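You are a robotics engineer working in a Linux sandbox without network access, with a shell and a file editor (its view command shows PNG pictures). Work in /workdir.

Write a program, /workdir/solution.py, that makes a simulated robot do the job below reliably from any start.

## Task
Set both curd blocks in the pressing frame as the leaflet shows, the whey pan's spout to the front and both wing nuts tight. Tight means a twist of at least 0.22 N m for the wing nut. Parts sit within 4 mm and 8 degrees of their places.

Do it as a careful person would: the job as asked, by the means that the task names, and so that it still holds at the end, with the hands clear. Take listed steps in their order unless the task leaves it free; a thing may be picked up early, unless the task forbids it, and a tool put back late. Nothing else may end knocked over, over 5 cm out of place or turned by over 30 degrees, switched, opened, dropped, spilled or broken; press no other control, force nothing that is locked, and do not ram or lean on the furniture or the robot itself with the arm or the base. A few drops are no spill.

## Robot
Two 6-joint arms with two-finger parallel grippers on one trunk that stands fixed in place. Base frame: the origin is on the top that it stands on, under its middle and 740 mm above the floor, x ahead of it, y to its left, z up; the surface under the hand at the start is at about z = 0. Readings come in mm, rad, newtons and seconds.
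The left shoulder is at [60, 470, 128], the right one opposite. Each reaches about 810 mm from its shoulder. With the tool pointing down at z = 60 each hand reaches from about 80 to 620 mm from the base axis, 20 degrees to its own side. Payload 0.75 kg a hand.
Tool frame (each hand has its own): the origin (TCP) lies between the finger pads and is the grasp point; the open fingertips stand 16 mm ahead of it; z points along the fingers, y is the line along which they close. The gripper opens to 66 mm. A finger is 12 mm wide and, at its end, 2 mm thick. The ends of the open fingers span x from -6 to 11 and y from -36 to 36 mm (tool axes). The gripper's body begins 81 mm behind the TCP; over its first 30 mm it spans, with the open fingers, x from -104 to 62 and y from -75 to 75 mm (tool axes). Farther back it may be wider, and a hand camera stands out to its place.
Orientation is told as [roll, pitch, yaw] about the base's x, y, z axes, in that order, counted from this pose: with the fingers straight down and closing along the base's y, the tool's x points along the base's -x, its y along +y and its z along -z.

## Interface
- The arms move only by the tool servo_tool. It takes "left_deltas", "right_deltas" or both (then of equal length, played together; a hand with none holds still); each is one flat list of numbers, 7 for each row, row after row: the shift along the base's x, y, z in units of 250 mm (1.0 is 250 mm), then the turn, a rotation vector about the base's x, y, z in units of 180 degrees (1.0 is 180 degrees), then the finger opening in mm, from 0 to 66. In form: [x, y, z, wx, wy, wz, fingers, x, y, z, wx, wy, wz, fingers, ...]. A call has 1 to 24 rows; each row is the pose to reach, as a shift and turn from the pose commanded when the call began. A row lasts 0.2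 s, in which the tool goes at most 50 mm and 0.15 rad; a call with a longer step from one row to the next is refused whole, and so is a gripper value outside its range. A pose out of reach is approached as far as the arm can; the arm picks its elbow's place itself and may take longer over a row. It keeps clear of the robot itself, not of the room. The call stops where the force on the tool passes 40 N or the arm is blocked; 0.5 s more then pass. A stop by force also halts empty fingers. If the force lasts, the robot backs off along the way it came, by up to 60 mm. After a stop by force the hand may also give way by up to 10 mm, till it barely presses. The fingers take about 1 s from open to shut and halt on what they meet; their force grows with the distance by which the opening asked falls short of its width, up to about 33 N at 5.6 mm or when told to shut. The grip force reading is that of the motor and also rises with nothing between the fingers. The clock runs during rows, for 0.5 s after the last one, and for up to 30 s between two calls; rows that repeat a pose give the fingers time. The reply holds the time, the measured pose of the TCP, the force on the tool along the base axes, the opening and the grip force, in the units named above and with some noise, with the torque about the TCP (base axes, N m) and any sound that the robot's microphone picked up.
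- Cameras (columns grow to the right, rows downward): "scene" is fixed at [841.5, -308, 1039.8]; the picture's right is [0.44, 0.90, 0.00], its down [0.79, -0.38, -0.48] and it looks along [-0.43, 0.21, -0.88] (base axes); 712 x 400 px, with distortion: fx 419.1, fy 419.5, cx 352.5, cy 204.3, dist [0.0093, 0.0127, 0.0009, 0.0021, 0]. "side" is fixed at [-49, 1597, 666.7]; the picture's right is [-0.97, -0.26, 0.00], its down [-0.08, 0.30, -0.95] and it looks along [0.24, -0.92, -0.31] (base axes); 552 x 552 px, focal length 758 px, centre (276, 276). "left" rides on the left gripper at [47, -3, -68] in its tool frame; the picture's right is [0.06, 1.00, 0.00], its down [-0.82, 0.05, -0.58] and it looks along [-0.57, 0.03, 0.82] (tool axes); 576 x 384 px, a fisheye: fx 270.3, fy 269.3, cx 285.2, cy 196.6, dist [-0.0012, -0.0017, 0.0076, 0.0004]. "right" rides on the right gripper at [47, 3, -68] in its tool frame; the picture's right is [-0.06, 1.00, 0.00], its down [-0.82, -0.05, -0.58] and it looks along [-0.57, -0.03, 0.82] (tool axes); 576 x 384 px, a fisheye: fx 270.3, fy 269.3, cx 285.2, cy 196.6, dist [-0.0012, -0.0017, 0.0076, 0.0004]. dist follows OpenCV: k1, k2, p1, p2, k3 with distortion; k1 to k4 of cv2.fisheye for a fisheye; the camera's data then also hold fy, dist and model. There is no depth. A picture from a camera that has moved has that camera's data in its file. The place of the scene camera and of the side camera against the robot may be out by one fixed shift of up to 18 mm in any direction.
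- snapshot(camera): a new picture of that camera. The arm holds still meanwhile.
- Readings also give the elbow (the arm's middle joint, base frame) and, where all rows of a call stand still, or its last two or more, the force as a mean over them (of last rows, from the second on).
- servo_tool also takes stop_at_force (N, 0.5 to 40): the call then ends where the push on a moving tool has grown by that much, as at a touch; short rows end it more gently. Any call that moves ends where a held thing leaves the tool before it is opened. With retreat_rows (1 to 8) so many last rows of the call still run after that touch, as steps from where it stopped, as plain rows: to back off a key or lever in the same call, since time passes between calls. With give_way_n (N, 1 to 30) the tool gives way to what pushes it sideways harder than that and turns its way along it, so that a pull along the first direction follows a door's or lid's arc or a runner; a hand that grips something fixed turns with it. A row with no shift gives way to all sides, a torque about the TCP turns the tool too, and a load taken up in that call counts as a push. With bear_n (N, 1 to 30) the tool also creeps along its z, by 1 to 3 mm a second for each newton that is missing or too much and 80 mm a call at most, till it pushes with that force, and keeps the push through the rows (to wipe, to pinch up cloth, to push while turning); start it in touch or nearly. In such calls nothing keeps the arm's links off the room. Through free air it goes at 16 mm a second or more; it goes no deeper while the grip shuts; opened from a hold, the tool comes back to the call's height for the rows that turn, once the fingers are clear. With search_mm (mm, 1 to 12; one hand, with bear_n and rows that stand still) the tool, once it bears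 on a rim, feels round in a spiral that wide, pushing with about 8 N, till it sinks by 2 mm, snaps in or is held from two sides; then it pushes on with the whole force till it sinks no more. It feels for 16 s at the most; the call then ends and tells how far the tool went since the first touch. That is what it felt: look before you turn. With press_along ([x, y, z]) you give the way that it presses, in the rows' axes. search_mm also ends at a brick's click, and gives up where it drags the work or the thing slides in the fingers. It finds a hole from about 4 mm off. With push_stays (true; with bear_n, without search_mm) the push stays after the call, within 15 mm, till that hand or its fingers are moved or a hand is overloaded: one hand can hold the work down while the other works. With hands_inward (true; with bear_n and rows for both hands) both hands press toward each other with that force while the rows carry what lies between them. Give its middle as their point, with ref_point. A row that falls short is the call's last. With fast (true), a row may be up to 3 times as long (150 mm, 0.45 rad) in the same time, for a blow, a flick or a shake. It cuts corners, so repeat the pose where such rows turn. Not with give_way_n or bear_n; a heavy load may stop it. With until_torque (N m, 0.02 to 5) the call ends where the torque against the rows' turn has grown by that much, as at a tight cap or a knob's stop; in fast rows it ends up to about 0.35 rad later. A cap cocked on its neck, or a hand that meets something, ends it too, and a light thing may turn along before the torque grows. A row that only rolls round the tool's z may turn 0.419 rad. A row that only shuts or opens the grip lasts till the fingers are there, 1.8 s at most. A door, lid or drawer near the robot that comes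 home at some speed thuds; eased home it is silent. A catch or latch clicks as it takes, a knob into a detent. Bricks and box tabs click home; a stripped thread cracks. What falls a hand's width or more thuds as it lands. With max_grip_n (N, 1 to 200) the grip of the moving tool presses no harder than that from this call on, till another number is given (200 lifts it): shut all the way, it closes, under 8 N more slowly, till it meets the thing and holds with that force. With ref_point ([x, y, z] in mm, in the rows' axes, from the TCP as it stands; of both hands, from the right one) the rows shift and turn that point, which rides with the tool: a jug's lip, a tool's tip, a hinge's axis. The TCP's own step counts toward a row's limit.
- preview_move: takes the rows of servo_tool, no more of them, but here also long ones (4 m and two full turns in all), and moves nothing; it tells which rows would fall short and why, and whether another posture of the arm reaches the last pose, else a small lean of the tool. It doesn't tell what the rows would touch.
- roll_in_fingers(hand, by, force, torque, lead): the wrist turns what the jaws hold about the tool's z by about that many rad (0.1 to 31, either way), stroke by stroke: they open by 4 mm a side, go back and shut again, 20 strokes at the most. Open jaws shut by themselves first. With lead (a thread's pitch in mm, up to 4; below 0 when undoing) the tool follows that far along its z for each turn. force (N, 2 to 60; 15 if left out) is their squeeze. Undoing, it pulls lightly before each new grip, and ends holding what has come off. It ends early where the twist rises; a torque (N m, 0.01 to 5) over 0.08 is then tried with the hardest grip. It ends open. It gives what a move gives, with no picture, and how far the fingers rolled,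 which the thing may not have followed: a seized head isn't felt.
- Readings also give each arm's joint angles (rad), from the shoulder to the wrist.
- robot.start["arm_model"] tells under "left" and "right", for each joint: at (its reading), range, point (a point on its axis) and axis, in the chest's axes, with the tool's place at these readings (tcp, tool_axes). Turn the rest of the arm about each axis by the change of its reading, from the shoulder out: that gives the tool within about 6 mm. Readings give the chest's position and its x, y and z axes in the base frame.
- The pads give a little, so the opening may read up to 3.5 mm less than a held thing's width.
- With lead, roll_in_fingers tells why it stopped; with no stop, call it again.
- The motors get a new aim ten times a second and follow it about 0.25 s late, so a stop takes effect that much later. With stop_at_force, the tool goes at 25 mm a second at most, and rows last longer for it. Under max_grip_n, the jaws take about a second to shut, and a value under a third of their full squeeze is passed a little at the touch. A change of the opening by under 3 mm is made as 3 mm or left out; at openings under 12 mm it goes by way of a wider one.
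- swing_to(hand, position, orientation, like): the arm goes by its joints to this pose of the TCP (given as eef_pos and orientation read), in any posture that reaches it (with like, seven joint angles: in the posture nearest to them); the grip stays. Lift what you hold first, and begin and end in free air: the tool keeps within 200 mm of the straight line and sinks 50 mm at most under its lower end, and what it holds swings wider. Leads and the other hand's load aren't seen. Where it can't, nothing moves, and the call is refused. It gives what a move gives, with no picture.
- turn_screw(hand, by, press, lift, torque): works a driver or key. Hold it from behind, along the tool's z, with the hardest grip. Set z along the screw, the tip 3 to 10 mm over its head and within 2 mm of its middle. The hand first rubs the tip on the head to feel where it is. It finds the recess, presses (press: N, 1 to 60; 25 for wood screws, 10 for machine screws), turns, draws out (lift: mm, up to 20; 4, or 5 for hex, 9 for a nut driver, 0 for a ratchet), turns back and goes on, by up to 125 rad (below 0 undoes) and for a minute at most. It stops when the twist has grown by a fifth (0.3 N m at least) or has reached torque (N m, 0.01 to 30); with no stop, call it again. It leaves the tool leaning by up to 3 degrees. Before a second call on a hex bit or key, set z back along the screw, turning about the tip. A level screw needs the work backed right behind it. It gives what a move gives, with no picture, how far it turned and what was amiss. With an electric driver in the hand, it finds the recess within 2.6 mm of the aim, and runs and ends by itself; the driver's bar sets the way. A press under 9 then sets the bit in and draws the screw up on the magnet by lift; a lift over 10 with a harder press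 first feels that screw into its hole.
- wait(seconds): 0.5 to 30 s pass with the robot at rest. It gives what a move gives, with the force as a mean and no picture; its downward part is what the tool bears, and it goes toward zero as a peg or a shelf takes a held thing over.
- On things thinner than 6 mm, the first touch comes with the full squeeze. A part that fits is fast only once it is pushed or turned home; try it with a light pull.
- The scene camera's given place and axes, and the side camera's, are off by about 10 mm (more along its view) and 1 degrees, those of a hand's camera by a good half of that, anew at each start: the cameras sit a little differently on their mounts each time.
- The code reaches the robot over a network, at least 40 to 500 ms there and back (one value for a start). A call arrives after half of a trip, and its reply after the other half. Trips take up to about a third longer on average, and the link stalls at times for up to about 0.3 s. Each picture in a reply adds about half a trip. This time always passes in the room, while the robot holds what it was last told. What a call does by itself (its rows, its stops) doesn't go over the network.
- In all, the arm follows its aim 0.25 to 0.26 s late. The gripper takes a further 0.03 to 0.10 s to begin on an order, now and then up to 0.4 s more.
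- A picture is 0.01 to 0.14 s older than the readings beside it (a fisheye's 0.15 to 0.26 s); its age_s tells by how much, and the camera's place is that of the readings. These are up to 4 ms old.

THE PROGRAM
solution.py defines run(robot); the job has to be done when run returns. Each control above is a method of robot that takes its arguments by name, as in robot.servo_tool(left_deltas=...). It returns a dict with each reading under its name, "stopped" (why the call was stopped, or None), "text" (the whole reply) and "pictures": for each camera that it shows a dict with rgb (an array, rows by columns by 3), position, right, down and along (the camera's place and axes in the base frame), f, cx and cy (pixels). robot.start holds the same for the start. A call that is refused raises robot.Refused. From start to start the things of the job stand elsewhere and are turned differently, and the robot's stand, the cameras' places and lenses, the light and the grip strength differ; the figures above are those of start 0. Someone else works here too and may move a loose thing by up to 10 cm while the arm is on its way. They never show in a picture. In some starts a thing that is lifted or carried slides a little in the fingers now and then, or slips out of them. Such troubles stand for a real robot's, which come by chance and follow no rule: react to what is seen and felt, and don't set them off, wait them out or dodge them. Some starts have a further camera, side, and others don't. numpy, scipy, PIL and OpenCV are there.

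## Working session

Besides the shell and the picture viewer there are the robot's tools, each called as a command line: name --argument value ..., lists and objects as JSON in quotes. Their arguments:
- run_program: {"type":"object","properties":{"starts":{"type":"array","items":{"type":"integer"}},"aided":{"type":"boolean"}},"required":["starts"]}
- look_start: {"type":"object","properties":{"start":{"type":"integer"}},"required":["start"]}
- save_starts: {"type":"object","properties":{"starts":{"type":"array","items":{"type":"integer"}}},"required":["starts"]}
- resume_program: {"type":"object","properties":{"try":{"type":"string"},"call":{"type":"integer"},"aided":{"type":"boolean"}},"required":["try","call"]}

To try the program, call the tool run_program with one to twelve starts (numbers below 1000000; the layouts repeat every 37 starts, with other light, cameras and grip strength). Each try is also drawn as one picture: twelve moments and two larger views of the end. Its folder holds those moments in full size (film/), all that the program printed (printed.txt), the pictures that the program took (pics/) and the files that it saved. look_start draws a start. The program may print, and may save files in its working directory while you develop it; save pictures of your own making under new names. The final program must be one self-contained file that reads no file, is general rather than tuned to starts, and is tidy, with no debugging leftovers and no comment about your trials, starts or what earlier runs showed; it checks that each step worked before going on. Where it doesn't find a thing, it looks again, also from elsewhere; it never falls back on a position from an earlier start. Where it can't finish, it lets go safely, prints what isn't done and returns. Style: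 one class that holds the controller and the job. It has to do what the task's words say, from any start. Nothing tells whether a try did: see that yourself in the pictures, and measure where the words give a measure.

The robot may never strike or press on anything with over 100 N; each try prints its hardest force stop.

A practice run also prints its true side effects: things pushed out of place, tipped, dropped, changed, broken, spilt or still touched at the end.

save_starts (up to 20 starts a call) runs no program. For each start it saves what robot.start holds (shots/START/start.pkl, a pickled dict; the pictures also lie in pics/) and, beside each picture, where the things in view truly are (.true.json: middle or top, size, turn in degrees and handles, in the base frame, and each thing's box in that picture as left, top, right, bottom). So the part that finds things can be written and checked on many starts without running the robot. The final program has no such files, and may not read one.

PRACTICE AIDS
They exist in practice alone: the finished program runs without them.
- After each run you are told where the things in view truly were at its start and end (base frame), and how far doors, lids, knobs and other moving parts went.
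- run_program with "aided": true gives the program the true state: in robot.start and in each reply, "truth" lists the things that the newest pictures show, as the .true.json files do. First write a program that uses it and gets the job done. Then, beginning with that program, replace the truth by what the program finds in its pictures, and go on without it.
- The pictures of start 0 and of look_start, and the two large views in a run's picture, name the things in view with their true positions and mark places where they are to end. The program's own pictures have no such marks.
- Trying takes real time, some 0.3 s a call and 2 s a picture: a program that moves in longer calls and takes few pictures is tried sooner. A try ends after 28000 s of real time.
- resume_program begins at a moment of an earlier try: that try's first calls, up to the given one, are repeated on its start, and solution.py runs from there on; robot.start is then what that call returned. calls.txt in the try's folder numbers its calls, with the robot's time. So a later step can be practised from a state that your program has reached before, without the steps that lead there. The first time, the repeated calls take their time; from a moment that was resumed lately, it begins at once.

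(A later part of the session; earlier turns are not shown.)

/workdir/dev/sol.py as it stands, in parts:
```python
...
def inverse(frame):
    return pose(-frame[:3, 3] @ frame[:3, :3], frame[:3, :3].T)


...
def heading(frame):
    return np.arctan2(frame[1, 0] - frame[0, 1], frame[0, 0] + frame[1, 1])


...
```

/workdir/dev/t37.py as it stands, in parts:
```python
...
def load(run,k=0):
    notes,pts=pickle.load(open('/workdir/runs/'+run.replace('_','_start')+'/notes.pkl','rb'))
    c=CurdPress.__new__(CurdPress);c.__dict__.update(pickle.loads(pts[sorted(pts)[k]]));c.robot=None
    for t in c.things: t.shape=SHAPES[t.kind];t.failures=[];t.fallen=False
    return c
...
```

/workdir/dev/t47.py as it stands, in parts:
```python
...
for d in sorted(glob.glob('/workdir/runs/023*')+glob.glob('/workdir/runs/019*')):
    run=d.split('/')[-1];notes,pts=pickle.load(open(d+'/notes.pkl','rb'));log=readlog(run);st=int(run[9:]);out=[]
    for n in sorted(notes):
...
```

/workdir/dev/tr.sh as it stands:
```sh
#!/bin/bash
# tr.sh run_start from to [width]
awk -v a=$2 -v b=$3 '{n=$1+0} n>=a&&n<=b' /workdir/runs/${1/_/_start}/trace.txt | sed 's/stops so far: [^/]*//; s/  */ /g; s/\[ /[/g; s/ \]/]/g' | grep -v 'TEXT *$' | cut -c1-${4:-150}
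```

View /workdir/tmp/look_a.png

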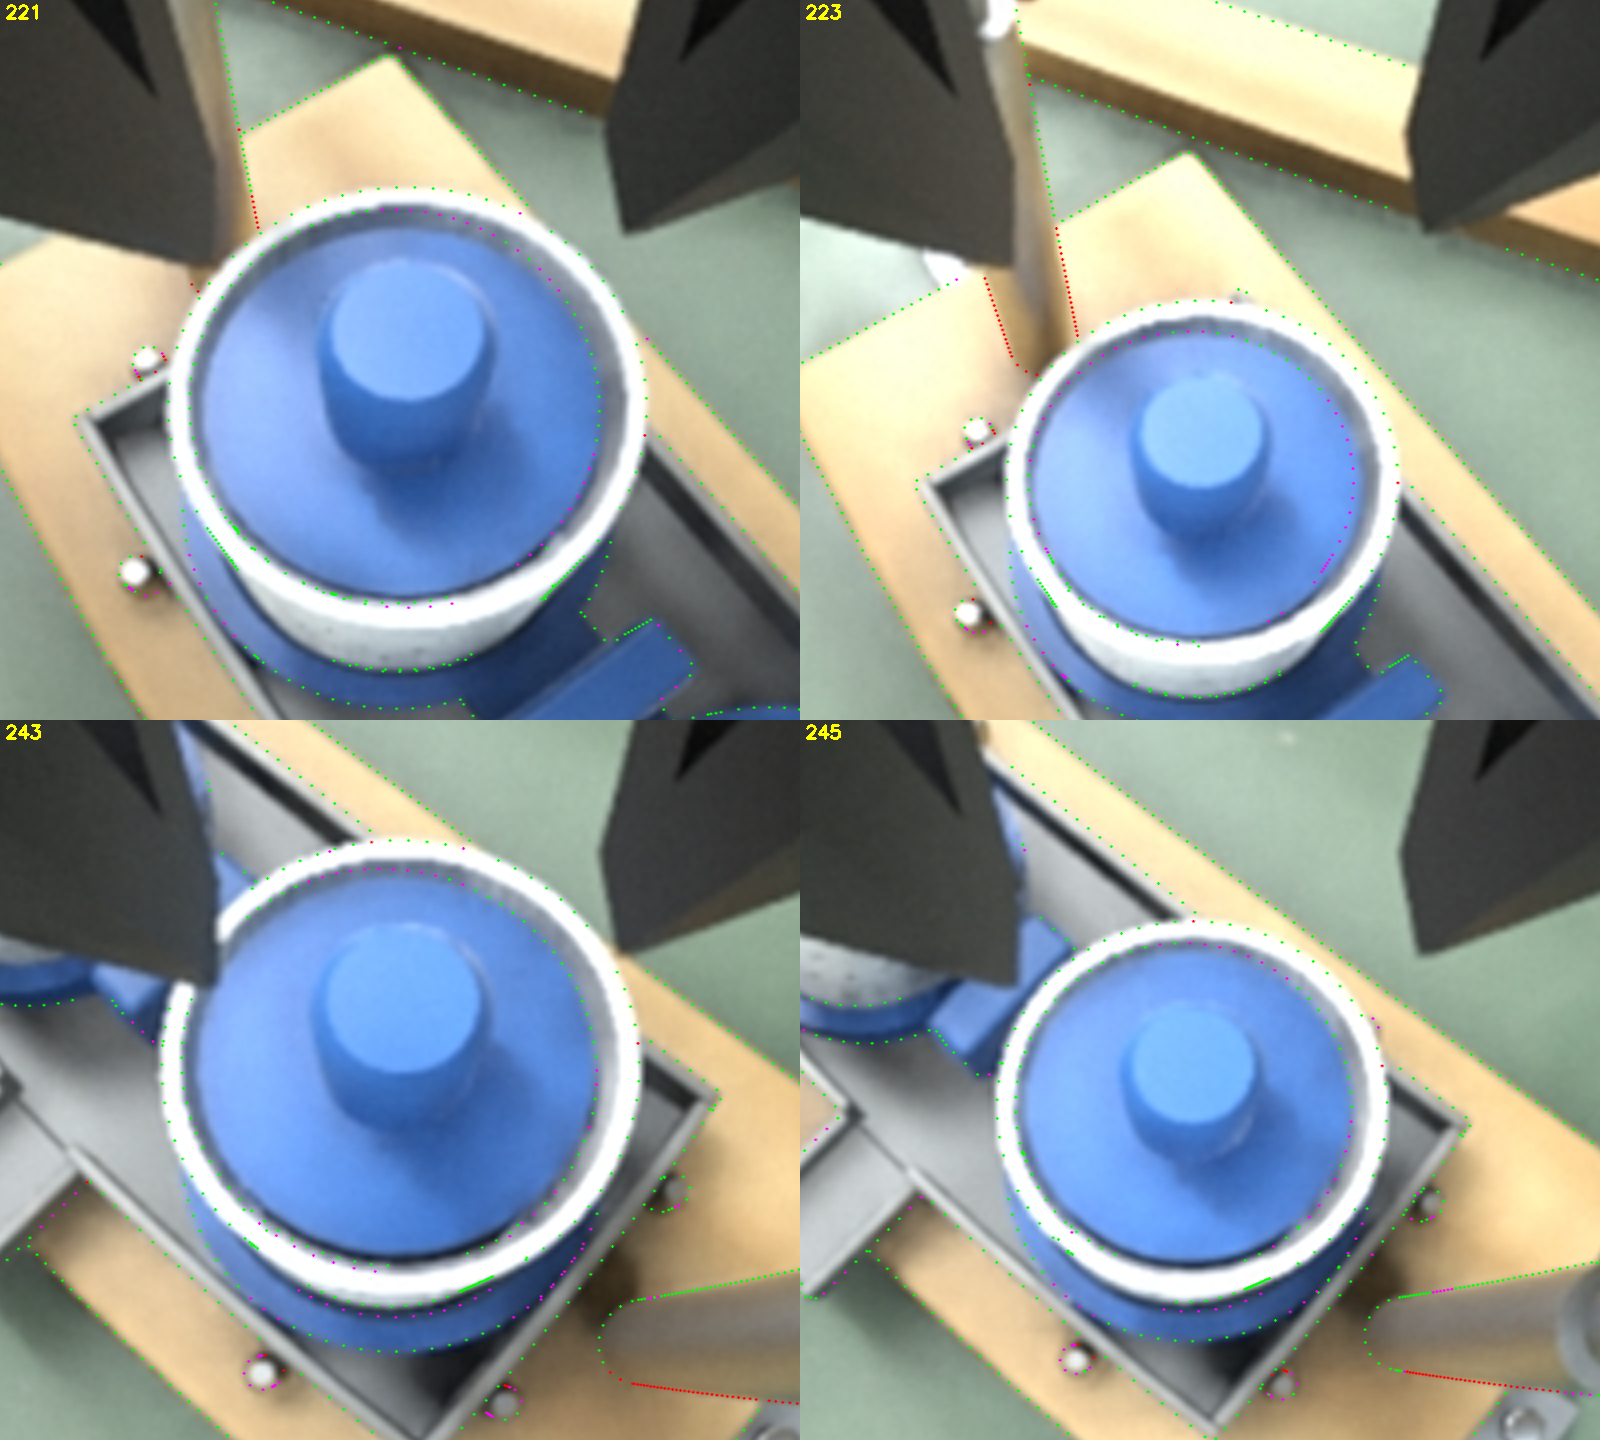

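```bash
cd /workdir/dev; cat t31.py; for s in 30 32 34 35; do echo == $s; a=$(grep "CHECKPOINT bar" ../runs/030_start$s/trace.txt | cut -d' ' -f1); ./tr.sh 030_$s $a $((a+60)) 135 | grep -v glide | sed 's/|.*//' | head -32; done
```

```text
# per move statistics
import sys,glob,re
for d in sorted(glob.glob('/workdir/runs/'+sys.argv[1]+'*'),key=lambda d:int(d.split('start')[1])):
    L=open(d+'/trace.txt').read().split('\n');out=[];cur=None
    def flush(n):
        if cur: out.append('%s%s%s%s(%s):%d%s'%('~'*cur['relay'],cur['k'][:2],cur['a'][0].upper(),cur['t'] if cur['t']!='0' else '',cur['c'],n-cur['n'],cur['f']))
    for l in L:
        m=re.match(r'(\d+) TAKE (\w+) (\w+) tilt (\d+) cost ([\d.]+)',l)
        if m: flush(int(m[1]));cur=dict(n=int(m[1]),k=m[2],a=m[3],t=m[4],c=m[5],relay='relay' in l,f='')
        m=re.match(r'(\d+) CHECKPOINT (tighten|end)',l)
        if m: flush(int(m[1]));cur=None
        if cur:
            for key,ch in(('take failed','T'),('put failed','P'),('not seated','S'),('LOST','L'),('not caught','C'),('passed its limit','F'),('out of reach','R')):
                if key in l and ch not in cur['f'][-1:]: cur['f']+=ch
        if re.match(r'\d+ tight',l): out.append('TIGHT')
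    print(d.split('start')[1]+':',' '.join(out))
== 30
 371 look l pad sup 0.91 rel [0.2 0.3 -0.2] lean 0.1 yaw -0.0 
371 CHECKPOINT bar
371 TAKE bar left tilt 8 cost 0.3 lean 0 to 0 [508.8 156.2 0.]
 373 look l bar sup 1.00 rel [135.4 89.2 -136.2] lean 0.4 yaw -4.5 
 375 look l bar sup 1.00 rel [135.5 89.4 -136.2] lean 0.4 yaw -4.5 
 377 fingers 0 -> 35.2 F [1.9 -0.3 6.5]
 379 look l bar sup 1.00 rel [134.3 89.5 -104.5] lean 0.7 yaw -4.5 inhand [0.6 -0.1 0.2] [0.1 0.1 -0.] 
379 PUT [-20.6 17.2 -8.4 9.9]
 381 look l bar sup 0.96 rel [1.4 0.6 120.9] lean 2.6 yaw 0.5 inhand [0.1 -0. 0.2] [0.2 0.3 -0.1] 
 384 look r bar sup 0.90 rel [-1.4 1.1 46.3] lean 0.2 yaw 0.0 inhand [0.4 -0. 0.2] [0.1 0.3 -0.1] 
 386 look r bar sup 0.81 rel [-0.3 -0.3 35.8] lean 0.1 yaw 0.0 inhand [0.3 -0. 0.2] [0.1 0.3 -0.1] 
 388 look r bar sup 0.95 rel [0.5 0.2 26.1] lean 0.1 yaw 0.0 inhand [0.1 0. 0.3] [0.1 0.3 -0.] 
 392 fingers 51 -> 51.3 F [-0.9 0.6 0.1]
 394 look l bar sup 1.00 rel [0.9 -1.1 10.9] lean 4.3 yaw 0.1 
 396 look l bar sup 0.91 rel [1. -2. 11.] lean 3.9 yaw 0.1 
396 not seated bar
396 TAKE bar left tilt 16 cost 0.6 lean 4 to 0 [376.4 62.1 147.4]
 399 look l bar sup 0.97 rel [0.9 -1.5 11.] lean 4.2 yaw 0.1 
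 401 look l bar sup 0.99 rel [1. -3.3 11.1] lean 4.3 yaw 0.0 
 403 fingers 0 -> 35.2 F [0.7 -1.9 3.6]
 405 look l bar sup 0.95 rel [-0.1 0.4 41.8] lean 3.7 yaw -0.0 inhand [-1.7 0. 0.6] [-0.2 -0.2 0.] 
405 PUT [-22.1 18.2 -7.5 9.]
 407 look l bar sup 0.96 rel [-1.3 1.4 61.3] lean 0.2 yaw 0.3 inhand [-2.3 0. 1.1] [-0. -0.1 -0.] 
 410 look r bar sup 0.90 rel [-1.4 0. 42.7] lean 0.5 yaw -0.0 inhand [-2.2 0. 1.] [-0.1 -0.1 0.] 
 412 look r bar sup 0.81 rel [-1. 0.2 35.6] lean 0.3 yaw -0.1 inhand [-2.2 0. 1.] [-0. -0.1 0.] 
 414 look r bar sup 0.81 rel [-0.8 0.7 34.6] lean 0.3 yaw 0.0 inhand [-2.2 0.1 1.] [-0. -0.1 0.] 
 416 look r bar sup 0.81 rel [0.8 -0.5 34.6] lean 0.3 yaw 0.0 inhand [-2.2 0. 1.] [-0. -0.1 0.] 
 418 look r bar sup 0.82 rel [-0.1 0.5 33.4] lean 0.2 yaw -0.0 inhand [-2.2 0. 1.] [-0. -0.1 0.] 
 420 look r bar sup 0.91 rel [-0.3 0.5 25.3] lean 0.1 yaw -0.1 inhand [-2.2 0.1 1.] [-0. -0.1 0.] 
 422 fingers 51 -> 51.3 F [1. -1.5 3.2]
 424 look l bar sup 1.00 rel [0.2 -0.1 0.1] lean 0.0 yaw -0.3 
424 CHECKPOINT nut
== 32
 345 look l pad sup 0.50 rel [-2.1 0.4 0.1] lean 0.1 yaw 0.0 
345 CHECKPOINT bar
345 TAKE bar left tilt 32 cost 1.5 lean 0 to 0 [599.2 326.7 0.]
 349 look l bar sup 1.00 rel [227.6 374.1 -136.3] lean 0.3 yaw -5.5 
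 351 look l bar sup 1.00 rel [227.3 374.2 -136.3] lean 0.3 yaw -5.4 
 355 fingers 0 -> 35.1 F [-8.8 0.2 -0.6]
 357 look l bar sup 1.00 rel [227.3 375. -103.6] lean 0.8 yaw -5.5 inhand [-1.1 -0.1 0.6] [-0. 0.3 0.] 
357 PUT [-21.9 18.8 -7.6 8.5]
 360 look l bar sup 1.00 rel [1.4 -0.4 97.7] lean 1.1 yaw -0.1 inhand [-1.2 -0. 0.7] [0. 0.3 -0.] 
 363 look r bar sup 0.81 rel [-0.6 0.7 45.2] lean 0.2 yaw 0.0 inhand [-0.4 -0.1 1.] [0.2 0.2 0.1] 
 365 look r bar sup 0.83 rel [-0.1 1.3 33.7] lean 0.3 yaw 0.2 inhand [-0.5 -0.1 1.] [0.2 0.2 0.1] 
 367 look r bar sup 0.84 rel [0.2 -0.8 32.4] lean 0.3 yaw -0.1 inhand [-0.4 -0.1 0.9] [0.2 0.2 0.1] 
 369 look r bar sup 0.85 rel [-0.2 0.3 33.8] lean 0.1 yaw -0.2 inhand [-0.4 -0.1 1.] [0.2 0.2 0.1] 
 371 look r bar sup 0.86 rel [1.9 -0.3 38.2] lean 0.5 yaw 0.2 inhand [-0.4 -0.1 1.] [0.2 0.2 0.1] 
 373 look r bar sup 0.83 rel [-1.3 1.1 35.2] lean 0.3 yaw -0.1 inhand [-0.4 -0.1 1.] [0.2 0.2 0.2] 
 375 look r bar sup 0.85 rel [-0.9 0.5 33.1] lean 0.3 yaw -0.2 inhand [-0.5 -0.1 1.] [0.2 0.2 0.2] 
 377 look r bar sup 0.83 rel [0.4 0.1 35.4] lean 0.2 yaw -0.2 inhand [-0.4 -0.1 1.] [0.2 0.2 0.2] 
 379 look r bar sup 0.79 rel [0.1 -0.1 25.] lean 0.5 yaw -0.1 inhand [-0.5 -0.1 1.] [0.2 0.2 0.1] 
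 383 fingers 51 -> 51.1 F [-0.3 1.8 0.7]
 385 look l bar sup 1.00 rel [1.7 0.5 16.7] lean 4.0 yaw -0.1 
 387 look l bar sup 0.98 rel [0.8 0.3 16.4] lean 0.7 yaw 0.0 
387 not seated bar
387 TAKE bar right tilt 16 cost 0.4 lean 1 to 0 [369.8 -43.5 152.9]
 390 look r bar sup 1.00 rel [0.4 -0. 18.] lean 0.4 yaw -0.1 
 392 look r bar sup 1.00 rel [0.5 -0.1 18.6] lean 0.2 yaw -0.1 
 395 fingers 0 -> 35.1 F [1.4 2.4 0.4]
 397 look r bar sup 0.88 rel [0.4 -1.4 50.2] lean 0.4 yaw -0.1 inhand [-0. 0.1 1.2] [-0.1 -0.5 -0.1] 
397 PUT [-24.4 18.8 -6.1 8.7]
 399 look r bar sup 0.88 rel [-0.2 0. 61.4] lean 0.3 yaw -0.1 inhand [-0.2 0.1 1.3] [-0.1 -0.5 -0.1] 
 402 look l bar sup 0.91 rel [1.3 -1.7 46.7] lean 0.1 yaw 0.0 inhand [-0.8 0.1 1.7] [-0.2 -0.4 -0.1] 
 404 look l bar sup 0.92 rel [0.7 -1.2 31.6] lean 0.1 yaw -0.0 inhand [-0.8 0.1 1.7] [-0.2 -0.4 -0.1] 
== 34
 351 look l pad sup 0.87 rel [-0.5 -1.1 -0.] lean 0.0 yaw 0.0 
351 CHECKPOINT bar
351 TAKE bar left tilt 40 cost 2.0 lean 0 to 0 [536.9 143.3 0.1]
 355 look l bar sup 1.00 rel [165. 229.9 -136.4] lean 0.2 yaw -0.1 
 357 look l bar sup 1.00 rel [165. 229.8 -136.4] lean 0.2 yaw -0.4 
 361 fingers 0 -> 35.2 F [-3.1 0.7 3.1]
 363 look l bar sup 1.00 rel [165. 231.4 -107.] lean 0.5 yaw -0.5 inhand [-0.6 0. 0.6] [-0.2 0.4 0.] 
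363 PUT [-24.1 17.4 -5.6 7.4]
 365 look l bar sup 1.00 rel [-0. 0.7 88.5] lean 0.6 yaw 0.2 inhand [-0.6 0. 0.5] [-0.1 0.4 0.] 
 368 look r bar sup 0.95 rel [-0.3 2. 45.7] lean 0.3 yaw 0.3 inhand [0.5 -0. 1.3] [-0.1 0.3 0.1] 
 370 look r bar sup 0.80 rel [0.1 0.9 37.4] lean 0.3 yaw 0.2 inhand [0.4 -0.1 1.3] [-0. 0.3 0.1] 
 372 look r bar sup 0.78 rel [0.1 1. 35.9] lean 0.3 yaw -0.2 inhand [0.5 -0.1 1.3] [-0. 0.3 0.1] 
 374 look r bar sup 0.81 rel [0.3 0.4 34.6] lean 0.1 yaw 0.2 inhand [0.5 -0.1 1.3] [-0.1 0.3 0.1] 
 376 look r bar sup 0.87 rel [1.1 -0. 33.8] lean 0.0 yaw 0.2 inhand [0.6 -0.1 1.3] [-0.1 0.3 0.2] 
 378 look r bar sup 0.80 rel [-0.2 1.2 32.6] lean 0.4 yaw -0.1 inhand [0.6 -0.1 1.3] [-0.1 0.3 0.1] 
 380 look r bar sup 0.77 rel [0.4 0.4 35.6] lean 0.0 yaw 0.1 inhand [0.6 -0.1 1.3] [-0.1 0.3 0.1] 
 382 look r bar sup 0.79 rel [-0.1 -0.5 35.8] lean 0.3 yaw 0.1 inhand [0.6 -0.1 1.3] [-0.1 0.3 0.1] 
 384 look r bar sup 0.83 rel [-0.1 0.6 24.4] lean 0.3 yaw 0.1 inhand [0.6 -0.1 1.3] [-0.1 0.3 0.1] 
 388 fingers 51 -> 51.2 F [-2.4 4.4 -1.5]
 390 look l bar sup 0.99 rel [1.1 0.9 10.5] lean 5.2 yaw -0.1 
 392 look l bar sup 0.96 rel [0.9 -0.6 11.4] lean 5.3 yaw -0.1 
392 not seated bar
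392 TAKE bar right tilt 0 cost 0.2 lean 5 to 0 [376.2 -89.5 147.8]
 395 look r bar sup 1.00 rel [0.9 -0.6 12.] lean 4.7 yaw -0.0 
 397 look r bar sup 1.00 rel [0.9 -0. 11.9] lean 4.5 yaw -0.0 
 399 fingers 0 -> 35.2 F [-2.1 -2.9 -0.7]
 401 look r bar sup 0.91 rel [0.2 2. 42.3] lean 3.6 yaw -0.0 inhand [2.1 0.1 0.8] [0. -0.7 0.3] 
401 PUT [-23.3 19.5 -9. 6.5]
 403 look r bar sup 0.87 rel [-0.3 -0.8 60.3] lean 0.1 yaw -0.2 inhand [2.1 0.1 0.4] [0. -0.9 0.3] 
 406 look l bar sup 0.80 rel [-1.2 -0.7 48.7] lean 0.9 yaw -0.0 inhand [1. 0.1 0.3] [-0.3 -0.5 0.2] 
 408 look l bar sup 0.96 rel [-0.1 -0.1 32.] lean 0.3 yaw 0.1 inhand [0.7 0.1 0.3] [-0.5 -0.5 0.2] 
 410 look l bar sup 0.97 rel [-0.2 0.6 32.8] lean 0.1 yaw -0.0 inhand [0.5 0.1 0.3] [-0.7 -0.4 0.2] 
== 35
 457 look l pad sup 0.82 rel [-0.7 0.4 -0.1] lean 0.2 yaw -0.0 
457 CHECKPOINT bar
457 TAKE bar left tilt 32 cost 1.5 lean 0 to 0 [524.8 56.5 0.3]
 461 look l bar sup 0.81 rel [156.6 99.6 -135.9] lean 0.5 yaw 2.5 
 463 look l bar sup 1.00 rel [156.9 99.6 -135.9] lean 0.4 yaw 2.5 
 468 fingers 0 -> 35.4 F [7. -3.9 0.5]
 470 look l bar sup 1.00 rel [156. 100.8 -107.3] lean 0.3 yaw 2.3 inhand [0.1 0.1 0.9] [0. 0.1 0.1] 
470 PUT [-27. 18.3 -2.9 4.9]
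 472 look l bar sup 1.00 rel [-0.3 2.3 90.2] lean 0.5 yaw -0.0 inhand [0.3 0.1 0.7] [0.1 0.2 0.1] 
 475 look r bar sup 0.74 rel [-0.2 4.2 45.4] lean 0.1 yaw 0.1 inhand [3.7 0. 2.7] [0.2 0.1 0.1] 
 477 look r bar sup 0.72 rel [-0.1 2.2 36.5] lean 0.1 yaw 0.2 inhand [4. 0. 2.9] [0.2 0.1 0.2] 
 479 look r bar sup 0.69 rel [-0.6 1.2 32.6] lean 0.4 yaw -0.0 inhand [4.1 0. 2.9] [0.2 0.1 0.2] 
 481 look r bar sup 0.64 rel [-0.6 0.1 32.1] lean 0.2 yaw -0.2 inhand [4.2 0. 3.] [0.2 0.1 0.2] 
 483 look r bar sup 0.71 rel [-0.3 -0.4 35.9] lean 0.2 yaw 0.1 inhand [4.3 -0. 3.] [0.2 0.1 0.2] 
 485 look r bar sup 0.68 rel [-0.3 0.6 35.] lean 0.1 yaw -0.0 inhand [4.4 -0. 3.1] [0.2 0.1 0.2] 
 487 look r bar sup 0.68 rel [-0.7 -0.2 31.3] lean 0.4 yaw 0.0 inhand [4.4 -0. 3.1] [0.2 0.1 0.2] 
 489 look r bar sup 0.68 rel [0.2 1.5 32.7] lean 0.4 yaw 0.1 inhand [4.5 -0. 3.2] [0.2 0.1 0.2] 
 491 look r bar sup 0.68 rel [0. 0.6 31.] lean 0.7 yaw -0.4 inhand [4.6 -0. 3.2] [0.2 0.1 0.2] 
 493 look r bar sup 0.81 rel [-7.6 6.2 34.] lean 1.0 yaw 2.5 inhand [8.9 -7.2 9.7] [-0.8 1.7 2.8] 
 495 look r bar sup 0.79 rel [0.6 0.7 35.2] lean 0.3 yaw 0.6 inhand [9.1 -6.5 9.6] [-0.8 1.8 3.2] 
 497 look r bar sup 0.76 rel [0.6 0.7 33.5] lean 0.2 yaw 0.1 inhand [9.1 -6.9 9.9] [-0.7 1.8 2.9] 
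 499 look r bar sup 0.74 rel [1. 1. 33.7] lean 0.2 yaw -0.1 inhand [9.2 -6.4 9.9] [-0.8 1.9 3.1] 
 501 look r bar sup 0.75 rel [1.3 0.7 33.7] lean 0.3 yaw 0.1 inhand [9.3 -6. 9.9] [-1. 2. 3.2] 
 503 look r bar sup 0.76 rel [1.5 0.5 34.5] lean 0.4 yaw 0.3 inhand [9.5 -5.1 9.7] [-1.3 2.2 3.5] 
 505 look r bar sup 0.77 rel [0.1 2. 33.7] lean 0.4 yaw -0.0 inhand [9.5 -5. 9.7] [-1.3 2.2 3.6] 
 507 look r bar sup 0.77 rel [2.8 -1.2 33.7] lean 0.5 yaw 0.3 inhand [9.6 -4.4 9.6] [-1.5 2.3 3.8] 
 509 look r bar sup 0.88 rel [6.2 10.3 31.7] lean 1.0 yaw -3.3 inhand [18.5 -1.2 15.2] [0.1 2.6 0.7] 
 511 look r bar sup 0.88 rel [1.2 0.4 31.5] lean 1.2 yaw -0.6 inhand [18.1 -1.6 15.7] [-0. 2.9 0.3] 
 513 look r bar sup 0.85 rel [3. 2.4 34.] lean 0.3 yaw 0.2 inhand [18.2 -0.8 15.4] [-0.1 3. 0.6] 
 515 look r bar sup 0.73 rel [3.3 1.4 34.7] lean 0.4 yaw 0.2 inhand [18.3 -0.5 15.4] [-0.1 3.1 0.7] 
 517 look r bar sup 0.88 rel [1.4 -0.1 34.8] lean 0.2 yaw -0.1 inhand [18.3 -0.2 15.4] [-0.1 3.1 0.8] 
```

```bash
cd /workdir/dev; ./tr.sh 030_30 385 393 150| sed 's/|.*//'; ./tr.sh 030_32 378 384 150| sed 's/|.*//'; ./tr.sh 030_34 383 389 150| sed 's/|.*//'; echo; ./tr.sh 030_35 484 566 140 | sed 's/|.*//'
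```

```text
 385 glide err [-0.1 -0.5 0.9] [-0.1 -0. -0.] F [5.4 -6.7 3.2] w 35.2 
 386 look r bar sup 0.81 rel [-0.3 -0.3 35.8] lean 0.1 yaw 0.0 inhand [0.3 -0. 0.2] [0.1 0.3 -0.1] 
 387 glide err [0.7 0.2 1.5] [-0. -0.1 0.] F [7.2 -7.9 2.1] w 35.2 
 388 look r bar sup 0.95 rel [0.5 0.2 26.1] lean 0.1 yaw 0.0 inhand [0.1 0. 0.3] [0.1 0.3 -0.] 
 389 glide err [0.5 0.3 10.8] [-0.9 -0.8 0.1] F [4.2 -2.6 6.9] w 35.2 
 390 glide err [0.8 0.5 9.1] [-0.6 -0.7 0.1] F [-1.7 4.1 12.] w 35.2 
 391 glide err [0.8 0.5 9.1] [-0.7 -0.7 0.1] F [-1.6 3.1 10.8] w 35.2 
 392 fingers 51 -> 51.3 F [-0.9 0.6 0.1]
 393 glide err [-0.4 -0.4 -1.6] [-0. 0.1 -0.] F [-5.7 7.7 -4.3] w 51.3 
 378 glide err [0.4 -0.2 0.7] [0.2 -0.4 0.] F [6.4 -8.9 0.6] w 35.1 
 379 look r bar sup 0.79 rel [0.1 -0.1 25.] lean 0.5 yaw -0.1 inhand [-0.5 -0.1 1.] [0.2 0.2 0.1] 
 380 glide err [0.4 -0.5 17.7] [-1.5 -0.5 0.1] F [-2.4 6. 18.2] w 35.1 
 381 glide err [0.3 -0.5 17.7] [-1.7 -0.8 0.1] F [-1. 5.4 17.6] w 35.5 
 382 glide err [0.3 -0.5 17.7] [-1.7 -0.8 0.1] F [0.6 4.2 15.4] w 35.1 
 383 fingers 51 -> 51.1 F [-0.3 1.8 0.7]
 384 glide err [0.6 0.6 -3.] [0.5 0. -0.] F [-3.1 3.5 -3.] w 51.1 
 383 glide err [-0.5 0.6 -0.2] [0.3 -0. 0.] F [0.9 -1.9 0.9] w 35.2 
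 384 look r bar sup 0.83 rel [-0.1 0.6 24.4] lean 0.3 yaw 0.1 inhand [0.6 -0.1 1.3] [-0.1 0.3 0.1] 
 385 glide err [0.4 0.1 9.3] [-0.7 -0.2 0.1] F [-0.8 3.8 12.5] w 35.2 
 386 glide err [0.4 0.1 9.2] [-0.7 -0.3 0.2] F [-6.4 8.8 3.] w 35.2 
 387 glide err [0.4 0.1 9.2] [-0.8 -0.3 0.2] F [-4. 7.9 5.9] w 35.2 
 388 fingers 51 -> 51.2 F [-2.4 4.4 -1.5]
 389 glide err [-0.4 0.3 -2.4] [0.4 0.1 -0.1] F [-6.1 8.8 -3.7] w 51.2 

 484 glide err [-0.2 0.4 0.6] [-0. -0.1 0.] F [5.7 -8.3 0.1] w 35.4 
 485 look r bar sup 0.68 rel [-0.3 0.6 35.] lean 0.1 yaw -0.0 inhand [4.4 -0. 3.1] [0.2 0.1 0.2] 
 486 glide err [-0.6 -0.3 -3.4] [0.1 0.4 -0.] F [-5. 5.3 -1.9] w 35.4 
 487 look r bar sup 0.68 rel [-0.7 -0.2 31.3] lean 0.4 yaw 0.0 inhand [4.4 -0. 3.1] [0.2 0.1 0.2] 
 488 glide err [0.3 1.1 -1.7] [0.4 -0. 0.1] F [3.2 -3. -2.6] w 35.4 
 489 look r bar sup 0.68 rel [0.2 1.5 32.7] lean 0.4 yaw 0.1 inhand [4.5 -0. 3.2] [0.2 0.1 0.2] 
 490 glide err [-0. 0.1 7.] [-0.5 -0.5 -0.2] F [3.3 -4.6 3.] w 35.4 
 491 look r bar sup 0.68 rel [0. 0.6 31.] lean 0.7 yaw -0.4 inhand [4.6 -0. 3.2] [0.2 0.1 0.2] 
 492 glide err [-0.1 -0.8 6.3] [-0.6 -0.2 -0.3] F [-6.4 9.3 1.7] w 35.4 
 493 look r bar sup 0.81 rel [-7.6 6.2 34.] lean 1.0 yaw 2.5 inhand [8.9 -7.2 9.7] [-0.8 1.7 2.8] 
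 494 glide err [-0.1 0.6 0.5] [-0. 0.1 0.2] F [-7.8 7.3 -3.8] w 35.4 
 495 look r bar sup 0.79 rel [0.6 0.7 35.2] lean 0.3 yaw 0.6 inhand [9.1 -6.5 9.6] [-0.8 1.8 3.2] 
 496 glide err [1.2 0. -0.9] [-0. 0.1 0.5] F [2.3 -1.1 7.7] w 35.1 
 497 look r bar sup 0.76 rel [0.6 0.7 33.5] lean 0.2 yaw 0.1 inhand [9.1 -6.9 9.9] [-0.7 1.8 2.9] 
 498 glide err [0.4 0.7 -0.6] [0. -0. -0.3] F [-2.2 2.7 -1.9] w 35.1 
 499 look r bar sup 0.74 rel [1. 1. 33.7] lean 0.2 yaw -0.1 inhand [9.2 -6.4 9.9] [-0.8 1.9 3.1] 
 500 glide err [0.8 0.4 -0.7] [0.2 0. -0.2] F [7.4 -8. 0.] w 35.1 
 501 look r bar sup 0.75 rel [1.3 0.7 33.7] lean 0.3 yaw 0.1 inhand [9.3 -6. 9.9] [-1. 2. 3.2] 
 502 glide err [0.5 0.4 0.2] [0. -0.1 -0.2] F [2.7 -4.5 -0.8] w 35.1 
 503 look r bar sup 0.76 rel [1.5 0.5 34.5] lean 0.4 yaw 0.3 inhand [9.5 -5.1 9.7] [-1.3 2.2 3.5] 
 504 glide err [-0.1 1.7 -0.6] [0.3 -0.2 -0.] F [7.4 -8.8 -0.4] w 35.1 
 505 look r bar sup 0.77 rel [0.1 2. 33.7] lean 0.4 yaw -0.0 inhand [9.5 -5. 9.7] [-1.3 2.2 3.6] 
 506 glide err [2.1 -1.3 -0.6] [0.1 -0.4 0.] F [-5.8 7.2 -2.9] w 35.1 
 507 look r bar sup 0.77 rel [2.8 -1.2 33.7] lean 0.5 yaw 0.3 inhand [9.6 -4.4 9.6] [-1.5 2.3 3.8] 
 508 glide err [1.9 -0. 7.8] [-0.5 -0.6 0.1] F [6.2 -8.2 2.3] w 35.1 
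 509 look r bar sup 0.88 rel [6.2 10.3 31.7] lean 1.0 yaw -3.3 inhand [18.5 -1.2 15.2] [0.1 2.6 0.7] 
 510 glide err [1.8 0. 7.3] [-0.9 -0.8 -0.1] F [0.4 3. 6.7] w 35.1 
 511 look r bar sup 0.88 rel [1.2 0.4 31.5] lean 1.2 yaw -0.6 inhand [18.1 -1.6 15.7] [-0. 2.9 0.3] 
 512 glide err [1.4 2.3 -0.5] [0.1 -0.2 -0.1] F [-3.7 5.7 -3.] w 35.1 
 513 look r bar sup 0.85 rel [3. 2.4 34.] lean 0.3 yaw 0.2 inhand [18.2 -0.8 15.4] [-0.1 3. 0.6] 
 514 glide err [2.3 1.3 0.2] [0.3 0.1 0.1] F [-5.3 8. -3.6] w 35.1 
 515 look r bar sup 0.73 rel [3.3 1.4 34.7] lean 0.4 yaw 0.2 inhand [18.3 -0.5 15.4] [-0.1 3.1 0.7] 
 516 glide err [0.4 -0.1 0.3] [0.1 0.1 -0.1] F [7.4 -9.1 0.1] w 35.1 
 517 look r bar sup 0.88 rel [1.4 -0.1 34.8] lean 0.2 yaw -0.1 inhand [18.3 -0.2 15.4] [-0.1 3.1 0.8] 
 518 glide err [0.9 0.3 0.7] [0.3 -0.1 -0.1] F [4.8 -6. -0.3] w 35.1 
 519 look r bar sup 0.72 rel [1.7 0.3 35.4] lean 0.2 yaw -0.2 inhand [18.2 -0.3 15.4] [0. 3.1 0.8] 
 520 glide err [0.4 0.2 0.7] [0.1 0. -0.1] F [6.8 -8.4 1.5] w 35.1 
 521 look r bar sup 0.83 rel [1.3 0.3 35.3] lean 0.1 yaw -0.1 inhand [18.2 -0.2 15.4] [0. 3.1 0.8] 
 522 glide err [0.2 0.6 1.5] [0.1 -0. -0.] F [3.3 -5.8 -0.9] w 35.1 
 523 look r bar sup 0.72 rel [1.1 0.5 36.1] lean 0.1 yaw -0.1 inhand [18.2 -0.1 15.4] [0.1 3.1 0.8] 
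 524 glide err [0.2 0.1 2.4] [0.1 -0. -0.1] F [6.2 -7.7 0.5] w 35.1 
 525 look r bar sup 0.71 rel [0.9 0.2 37.] lean 0.1 yaw -0.1 inhand [18.2 -0.2 15.5] [0.2 3.1 0.7] 
 526 glide err [-0.3 -0.1 1.9] [-0.2 -0.1 0.1] F [6.9 -8.6 0.7] w 35.1 
 527 look r bar sup 0.84 rel [-0.1 0.2 26.1] lean 0.2 yaw -0.3 inhand [18.1 -0.6 15.6] [0.3 3.1 0.5] 
 528 glide err [-0.9 -1.1 18.] [-1.8 -0.3 -0.1] F [-1.5 5.6 17.1] w 35.4 
 529 glide err [-1. -1.1 17.9] [-2.1 -0.5 0.1] F [-2.2 4.2 13.1] w 35.4 
 530 glide err [-1. -1.3 18.1] [-1.6 -0.5 0.2] F [-7.2 9.6 7.3] w 35.4 
 531 fingers 51 -> 51.3 F [-2.3 3.6 -1.3]
 532 glide err [-2. -0.4 -1.4] [0.1 -0. -0.1] F [-4.6 5.4 -3.3] w 51.3 
 533 look l bar sup 0.73 rel [1.2 -0.7 19.2] lean 0.5 yaw -0.1 
 534 glide err [0.8 0.4 0.4] [0. -0.1 0.2] F [-5.9 7.6 -3.7] w 51.3 
 535 look l bar sup 0.99 rel [1.3 -1. 19.8] lean 0.4 yaw 0.0 
535 not seated bar
535 TAKE bar right tilt 16 cost 0.4 lean 0 to 0 [369.2 -44.1 156.]
 538 look r bar sup 1.00 rel [0.9 -0.3 20.4] lean 0.2 yaw 0.1 
 540 look r bar sup 1.00 rel [0.8 0.4 20.] lean 0.3 yaw 0.0 
 541 glide err [0.2 0.6 0.7] [-0.1 -0.1 0.2] F [6.1 6.8 1.9] w 51.0 
 542 glide err [0.1 0.4 2.] [-0.1 0. -0.2] F [1.5 3. -0.8] w 51.0 
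 543 glide err [-0.3 -0.5 0.9] [-0. -0.1 -0.2] F [6.1 7.1 1.7] w 51.0 
 544 fingers 0 -> 35.4 F [1.6 1.7 -0.4]
 545 glide err [0.4 -1.1 0.2] [-0.2 -0.2 -0.2] F [-5.1 -6.1 -5.4] w 35.4 
 546 look r bar sup 0.80 rel [0.7 -0.9 50.2] lean 0.3 yaw -0.3 inhand [0.1 0. -1.4] [0.2 0.2 0.] 
546 PUT [-23.4 19.2 -9. 7.9]
 548 look r bar sup 0.79 rel [-1.1 -1.5 62.3] lean 0.3 yaw 0.1 inhand [-0. 0. -1.3] [0.1 0.2 0.] 
 552 look l bar sup 0.93 rel [0.1 -1.5 44.2] lean 0.3 yaw 0.1 inhand [-0.4 0. -1.1] [0.1 0.3 0.] 
 553 glide err [-0.2 -0.5 -3.] [-0.4 0.1 -0.1] F [6.6 8.1 1.] w 35.4 
 554 look l bar sup 0.89 rel [-0.1 -0.8 31.5] lean 0.5 yaw -0.1 inhand [-0.5 0.1 -1.1] [-0. 0.3 0.1] 
 555 glide err [-0.3 -0.1 1.2] [-0.2 -0.1 -0.] F [2.6 3.5 -2.2] w 35.4 
 556 look l bar sup 1.00 rel [-0.2 -0.1 35.8] lean 0.1 yaw -0.1 inhand [-0.5 0. -1.1] [-0. 0.3 0.] 
 557 glide err [-0.2 -0.5 -0.7] [-0.2 -0. 0.2] F [6. 7.7 1.1] w 35.4 
 558 look l bar sup 0.88 rel [-0. -0.6 23.6] lean 0.2 yaw 0.1 inhand [-0.6 0.1 -1.1] [-0.1 0.3 0.] 
 559 glide err [-0.3 -0.4 0.3] [0.3 -0. -0.1] F [-3.3 -2.1 0.2] w 35.1 
 560 fingers 51 -> 51.3 F [-2.8 -2.4 -1.2]
 561 glide err [-0.2 -0.7 -1.6] [-0. -0. 0.1] F [-4.3 -6.1 -3.] w 51.3 
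 562 look r bar sup 1.00 rel [-0.9 0.3 0.1] lean 0.1 yaw -0.1 
562 CHECKPOINT nut
562 TAKE nut right tilt 0 cost 0.1 lean 0 to 0 [162.9 -219.9 -0.]
 566 look r nut sup 0.83 rel [-204.1 -70.6 -163.6] lean 0.1 yaw 31.2 
```

```bash
cd /workdir/dev; python look.py 030_35 475 491 493 507 509 517 cols=3
```

```text
(no output)
```

View /workdir/tmp/look.png

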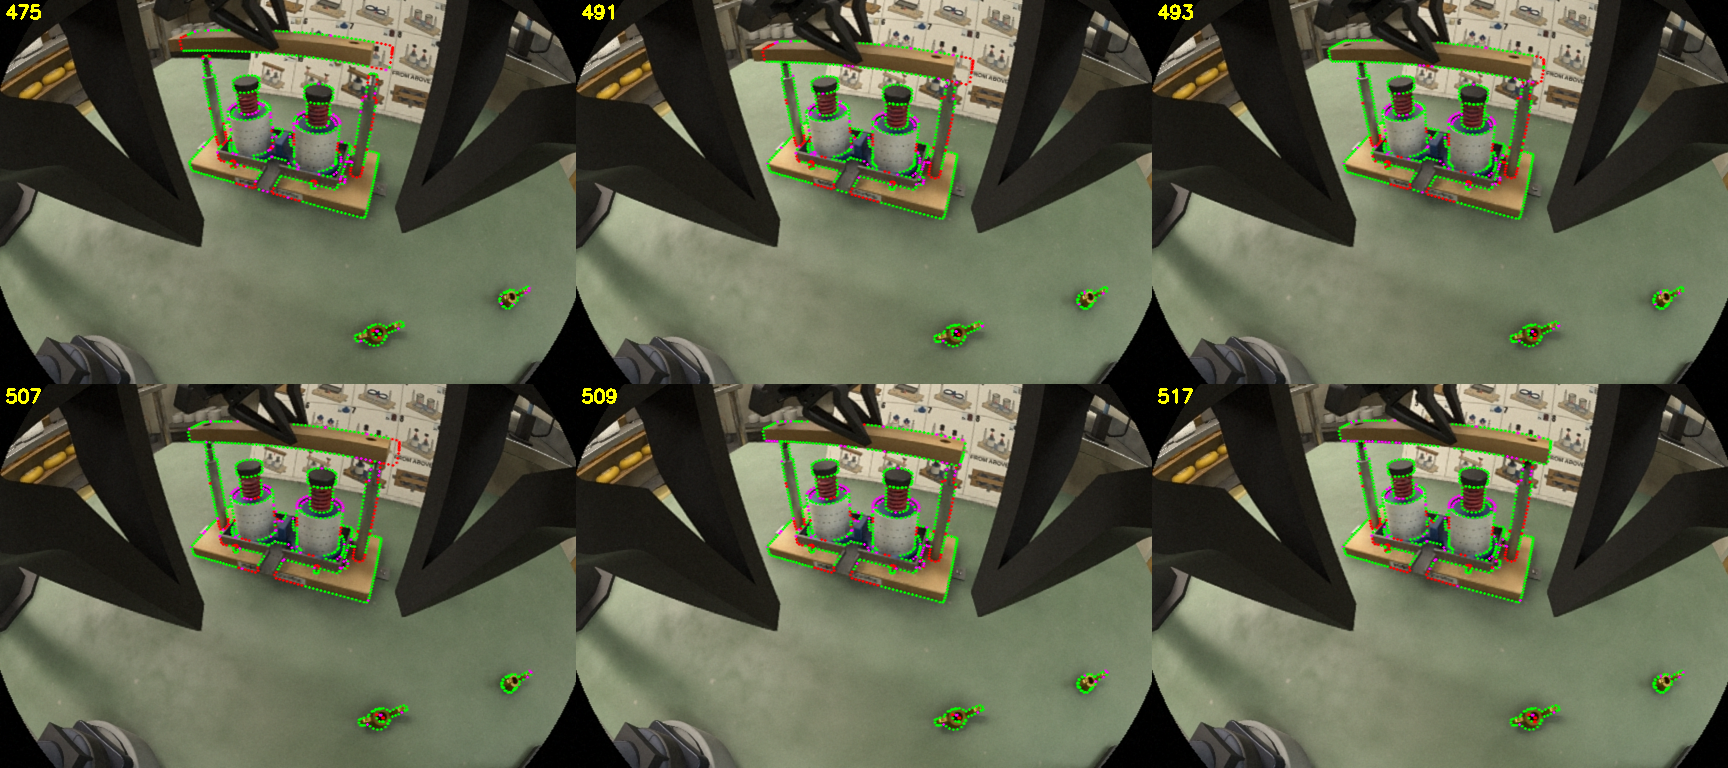

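```bash
cd /workdir/dev; cat > t51.py <<'E'
import pickle,sys,numpy as np
from sol import *
notes=pickle.load(open('/workdir/runs/'+sys.argv[1].replace('_','_start')+'/notes.pkl','rb'))[0];last=None
for n in sorted(notes):
    P=dict(notes[n]['poses'])
    if sys.argv[2] in P and 'frame' in P:
        p=(inverse(P['frame'])@P[sys.argv[2]])[:3,3] if abs(heading(P['frame']))<1 else P[sys.argv[2]][:3,3]
        if last is None or np.linalg.norm(p-last)>3: print(n,p.round(1),[(k,round(float(s),2),len(px)) for k,s,px,*_ in notes[n]['out'] if k==sys.argv[2]]);last=p
        if n>int(sys.argv[3]): break
E
python t51.py 030_35 bar 466; ./tr.sh 030_35 28 140 140 | sed 's/|.*//' | grep -v glide | head -70
```

```text
17 [530.2  47.8   0. ] [('bar', 0.76, 82)]
20 [521.2  55.2   0. ] [('bar', 0.82, 71)]
22 [523.7  53.3   0. ] []
26 [526.1  50.7   0. ] [('bar', 0.96, 24)]
30 [1.571e+02 9.640e+01 1.000e-01] [('bar', 0.76, 70)]
215 [156.7  99.4   0.2] [('bar', 0.68, 114)]
470 [156.  100.8  29.2] [('bar', 1.0, 171)]
 28 look l 
28 frame [368.2 -44.4] -0
28 CHECKPOINT pan
28 TAKE pan left tilt 16 cost 2.1 lean 0 to 0 [318.5 255.2 0.]
 30 look l pan sup 0.89 rel [-52.2 299.1 -19.9] lean 0.2 yaw 11.1 
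 32 look l pan sup 0.84 rel [-51.9 298.4 -20.1] lean 0.2 yaw 10.8 
 34 fingers 0 -> 2.4 F [1.3 -0.3 8.1]
 36 look l pan sup 0.89 rel [-50.7 297.7 13.1] lean 1.8 yaw 10.7 inhand [0.1 -0.2 -0.1] [-0.1 1.6 0.] 
36 PUT [-27.9 18.2 -8.3 6.8]
 39 look l pan sup 0.68 rel [3.5 -8.8 217.6] lean 21.1 yaw 2.7 inhand [-0.1 -0.2 -0.4] [-0.2 1.6 -0.1] 
 41 look l pan sup 0.92 rel [-0.4 1.4 16.2] lean 0.1 yaw 0.1 inhand [-0.2 -0.2 -0.2] [-0. 2. 0.] 
 43 look l pan sup 0.88 rel [0.2 0.6 11.8] lean 0.1 yaw 0.0 inhand [-0.1 -0.2 -0.1] [0. 2.2 0.1] 
 45 look l pan sup 0.81 rel [1.3 -1.1 7.4] lean 0.5 yaw -0.2 inhand [-0.1 -0.3 -0.] [0.1 2.3 -0.1] 
 47 look l pan sup 0.83 rel [1.4 -1.2 6.3] lean 2.0 yaw -0.1 inhand [0.2 -0.1 0.2] [-1.1 3.9 0.3] 
 49 look l pan sup 0.81 rel [1.3 1.1 11.3] lean 0.5 yaw -0.2 inhand [0.3 -0.1 0.2] [-0.8 4. 0.2] 
 51 look l pan sup 0.79 rel [0.9 0.7 10.7] lean 0.6 yaw -0.3 inhand [0.2 -0.2 0.3] [-0.6 4.2 0.2] 
 53 look l pan sup 0.83 rel [0.8 1.1 10.4] lean 0.3 yaw -0.4 inhand [0.2 -0.2 0.3] [-0.4 4.4 0.2] 
 55 look l pan sup 0.84 rel [0.8 0.8 11.2] lean 0.3 yaw -0.3 inhand [0.2 -0.2 0.4] [-0.3 4.5 0.2] 
 57 look l pan sup 0.85 rel [0.7 0.3 11.4] lean 0.2 yaw 0.0 inhand [0.2 -0.2 0.4] [-0.2 4.5 0.2] 
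 59 look l pan sup 0.83 rel [1. -0.3 10.6] lean 0.7 yaw -0.3 inhand [0.2 -0.2 0.4] [-0.2 4.6 0.2] 
 61 look l pan sup 0.72 rel [1.3 -0.7 6.2] lean 0.4 yaw -0.1 inhand [0.2 -0.2 0.4] [-0.2 4.6 0.1] 
 63 look l pan sup 0.73 rel [1.7 -0.4 13.1] lean 0.2 yaw -0.3 inhand [0.3 -0.2 0.5] [-0.2 4.7 0.1] 
 65 look l pan sup 0.87 rel [3.5 -2.4 9.5] lean 2.9 yaw 0.0 inhand [0.8 -0.2 -0.] [-0.2 6.9 0.1] 
 67 look l pan sup 0.89 rel [3.6 -1.4 8.7] lean 2.1 yaw 0.2 inhand [0.8 -0.2 -0.2] [0. 7.3 0.2] 
67 put failed pan
67 PUT [-23.6 21.8 -15.7 5.8]
 70 look l pan sup 0.71 rel [-0.3 -3.4 95.5] lean 2.6 yaw -0.4 inhand [1.4 -0.1 -0.7] [-0.2 9. -0.1] 
 72 look l pan sup 0.77 rel [-0.3 -1.5 13.8] lean 0.2 yaw -0.1 inhand [1.4 -0.1 -0.7] [-0.2 9.3 -0.] 
 74 look l pan sup 0.77 rel [0.1 0.2 4.1] lean 0.1 yaw -0.1 inhand [1.5 -0. -0.8] [-0.3 9.3 0.] 
 76 look l pan sup 0.85 rel [1. -1.3 4.6] lean 1.4 yaw 0.1 inhand [1.9 -0.4 0.9] [0.5 10.1 0.2] 
 78 look l pan sup 0.93 rel [1.9 -2.7 4.9] lean 0.8 yaw -0.1 inhand [1.8 -0.3 0.6] [0.1 10.1 0.2] 
 80 look l pan sup 0.85 rel [1.5 -1.1 4.7] lean 0.4 yaw 0.2 inhand [1.9 -0.3 0.6] [0. 10.4 0.2] 
 82 look l pan sup 0.74 rel [1.2 -0.3 2.5] lean 0.4 yaw 0.2 inhand [1.8 -0.3 0.4] [-0.1 10.5 0.2] 
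 84 look l pan sup 0.61 rel [1.4 -0.5 2.2] lean 0.4 yaw 0.2 inhand [1.8 -0.3 0.3] [-0.1 10.6 0.2] 
 86 look l pan sup 0.72 rel [6.4 -0.9 5.3] lean 0.3 yaw 0.2 inhand [1.9 -0.2 0.4] [-0. 10.8 0.1] 
 88 look l pan sup 0.73 rel [6.6 -0.8 2.2] lean 0.5 yaw 0.3 inhand [2. -0.2 0.4] [-0. 10.8 0.1] 
 90 look l pan sup 0.86 rel [7.6 -1.5 3.2] lean 0.5 yaw -0.1 inhand [2. -0.2 0.4] [-0. 11. 0.1] 
 92 look l pan sup 0.76 rel [-7.7 0.4 4.6] lean 0.2 yaw -0.2 inhand [2. -0.3 0.4] [0. 11.1 0.1] 
 94 look l pan sup 0.84 rel [-5.6 -3.6 3.3] lean 0.8 yaw -0.3 inhand [2. -0.3 0.4] [0. 11.2 0.1] 
 96 look l pan sup 0.72 rel [-6.1 -2.3 2.5] lean 0.6 yaw 0.2 inhand [2. -0.3 0.4] [0.1 11.3 0.1] 
 98 look l pan sup 0.70 rel [-0.8 6.7 4.2] lean 0.0 yaw 0.3 inhand [2.1 -0.3 0.5] [0.1 11.4 0.] 
 100 look l pan sup 0.74 rel [0. 5.1 2.4] lean 0.5 yaw 0.1 inhand [2.1 -0.3 0.5] [0.1 11.5 -0.] 
 102 look l pan sup 0.77 rel [0.8 3.4 2.6] lean 0.5 yaw -0.0 inhand [2.1 -0.4 0.5] [0.1 11.5 -0.1] 
 104 look l pan sup 0.72 rel [-0.4 -7.6 5.8] lean 0.4 yaw 0.0 inhand [2.1 -0.3 0.5] [0.2 11.6 -0.1] 
 106 look l pan sup 0.81 rel [0.9 -7.3 5.] lean 0.3 yaw -0.1 inhand [2.1 -0.3 0.5] [0.2 11.7 -0.1] 
 108 look l pan sup 0.71 rel [0.8 -7.8 2.8] lean 0.4 yaw -0.1 inhand [2.1 -0.3 0.5] [0.2 11.7 -0.] 
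 110 look l pan sup 0.84 rel [0.8 -7.6 2.1] lean 2.3 yaw 0.6 inhand [1.8 -0.2 0.1] [-0.7 13.4 0.7] 
110 put failed pan
110 PUT [-22.8 18.6 -11.9 7.9]
 112 look l pan sup 0.53 rel [1.2 -0.4 89.1] lean 0.4 yaw -0.4 inhand [2.2 -0.3 -0.3] [-0.6 13.3 0.4] 
 114 look l pan sup 0.84 rel [1. 0.3 16.2] lean 0.5 yaw -0.1 inhand [2.4 -0.2 -0.5] [-0.4 13. 0.2] 
 116 look l pan sup 0.84 rel [1.1 -0.2 5.9] lean 0.3 yaw -0.2 inhand [2.4 -0.3 -0.6] [-0.4 12.9 0.2] 
 118 look l pan sup 0.86 rel [1. -1.3 2.8] lean 0.9 yaw -0.5 inhand [2.7 0.1 0.2] [-1.2 13.4 -0.1] 
 120 look l pan sup 0.81 rel [1.8 -2. 2.7] lean 0.3 yaw -0.1 inhand [2.6 0.1 -0.] [-1.5 13.2 -0.1] 
 122 look l pan sup 0.80 rel [-0.5 0.1 4.3] lean 0.5 yaw 0.2 inhand [2.5 -0. 0.1] [-1.2 13.6 -0.1] 
 124 look l pan sup 0.83 rel [1. -0.6 3.5] lean 0.3 yaw 0.1 inhand [2.5 -0. 0.1] [-1.2 13.8 -0.] 
 126 look l pan sup 0.89 rel [0.9 -0.4 0.9] lean 1.2 yaw 0.6 inhand [2. -0.1 -0.1] [-2. 14.5 0.5] 
 128 look l pan sup 0.88 rel [5.4 3.3 4.6] lean 2.8 yaw -0.5 inhand [3.1 -0.3 0.2] [0.1 16.2 -0.1] 
 130 look l pan sup 0.85 rel [5.8 3.9 5.2] lean 0.1 yaw 0.1 inhand [3. -0.3 0.1] [0. 16.3 0.] 
 132 look l pan sup 0.71 rel [6.6 3.8 0.8] lean 0.6 yaw 0.2 inhand [3. -0.4 0.1] [0. 16.6 0.] 
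 133 fingers 17 -> 17.3 F [0.5 -1.5 0.2]
 135 look l pan sup 0.83 rel [5.7 4. -0.3] lean 0.1 yaw 0.4 
135 TAKE pan right tilt 8 cost 1.3 lean 0 to 0 [158.9 -43.3 -0.3]
 139 look r pan sup 0.90 rel [-210. -2.7 -20.] lean 0.4 yaw -43.6 
```

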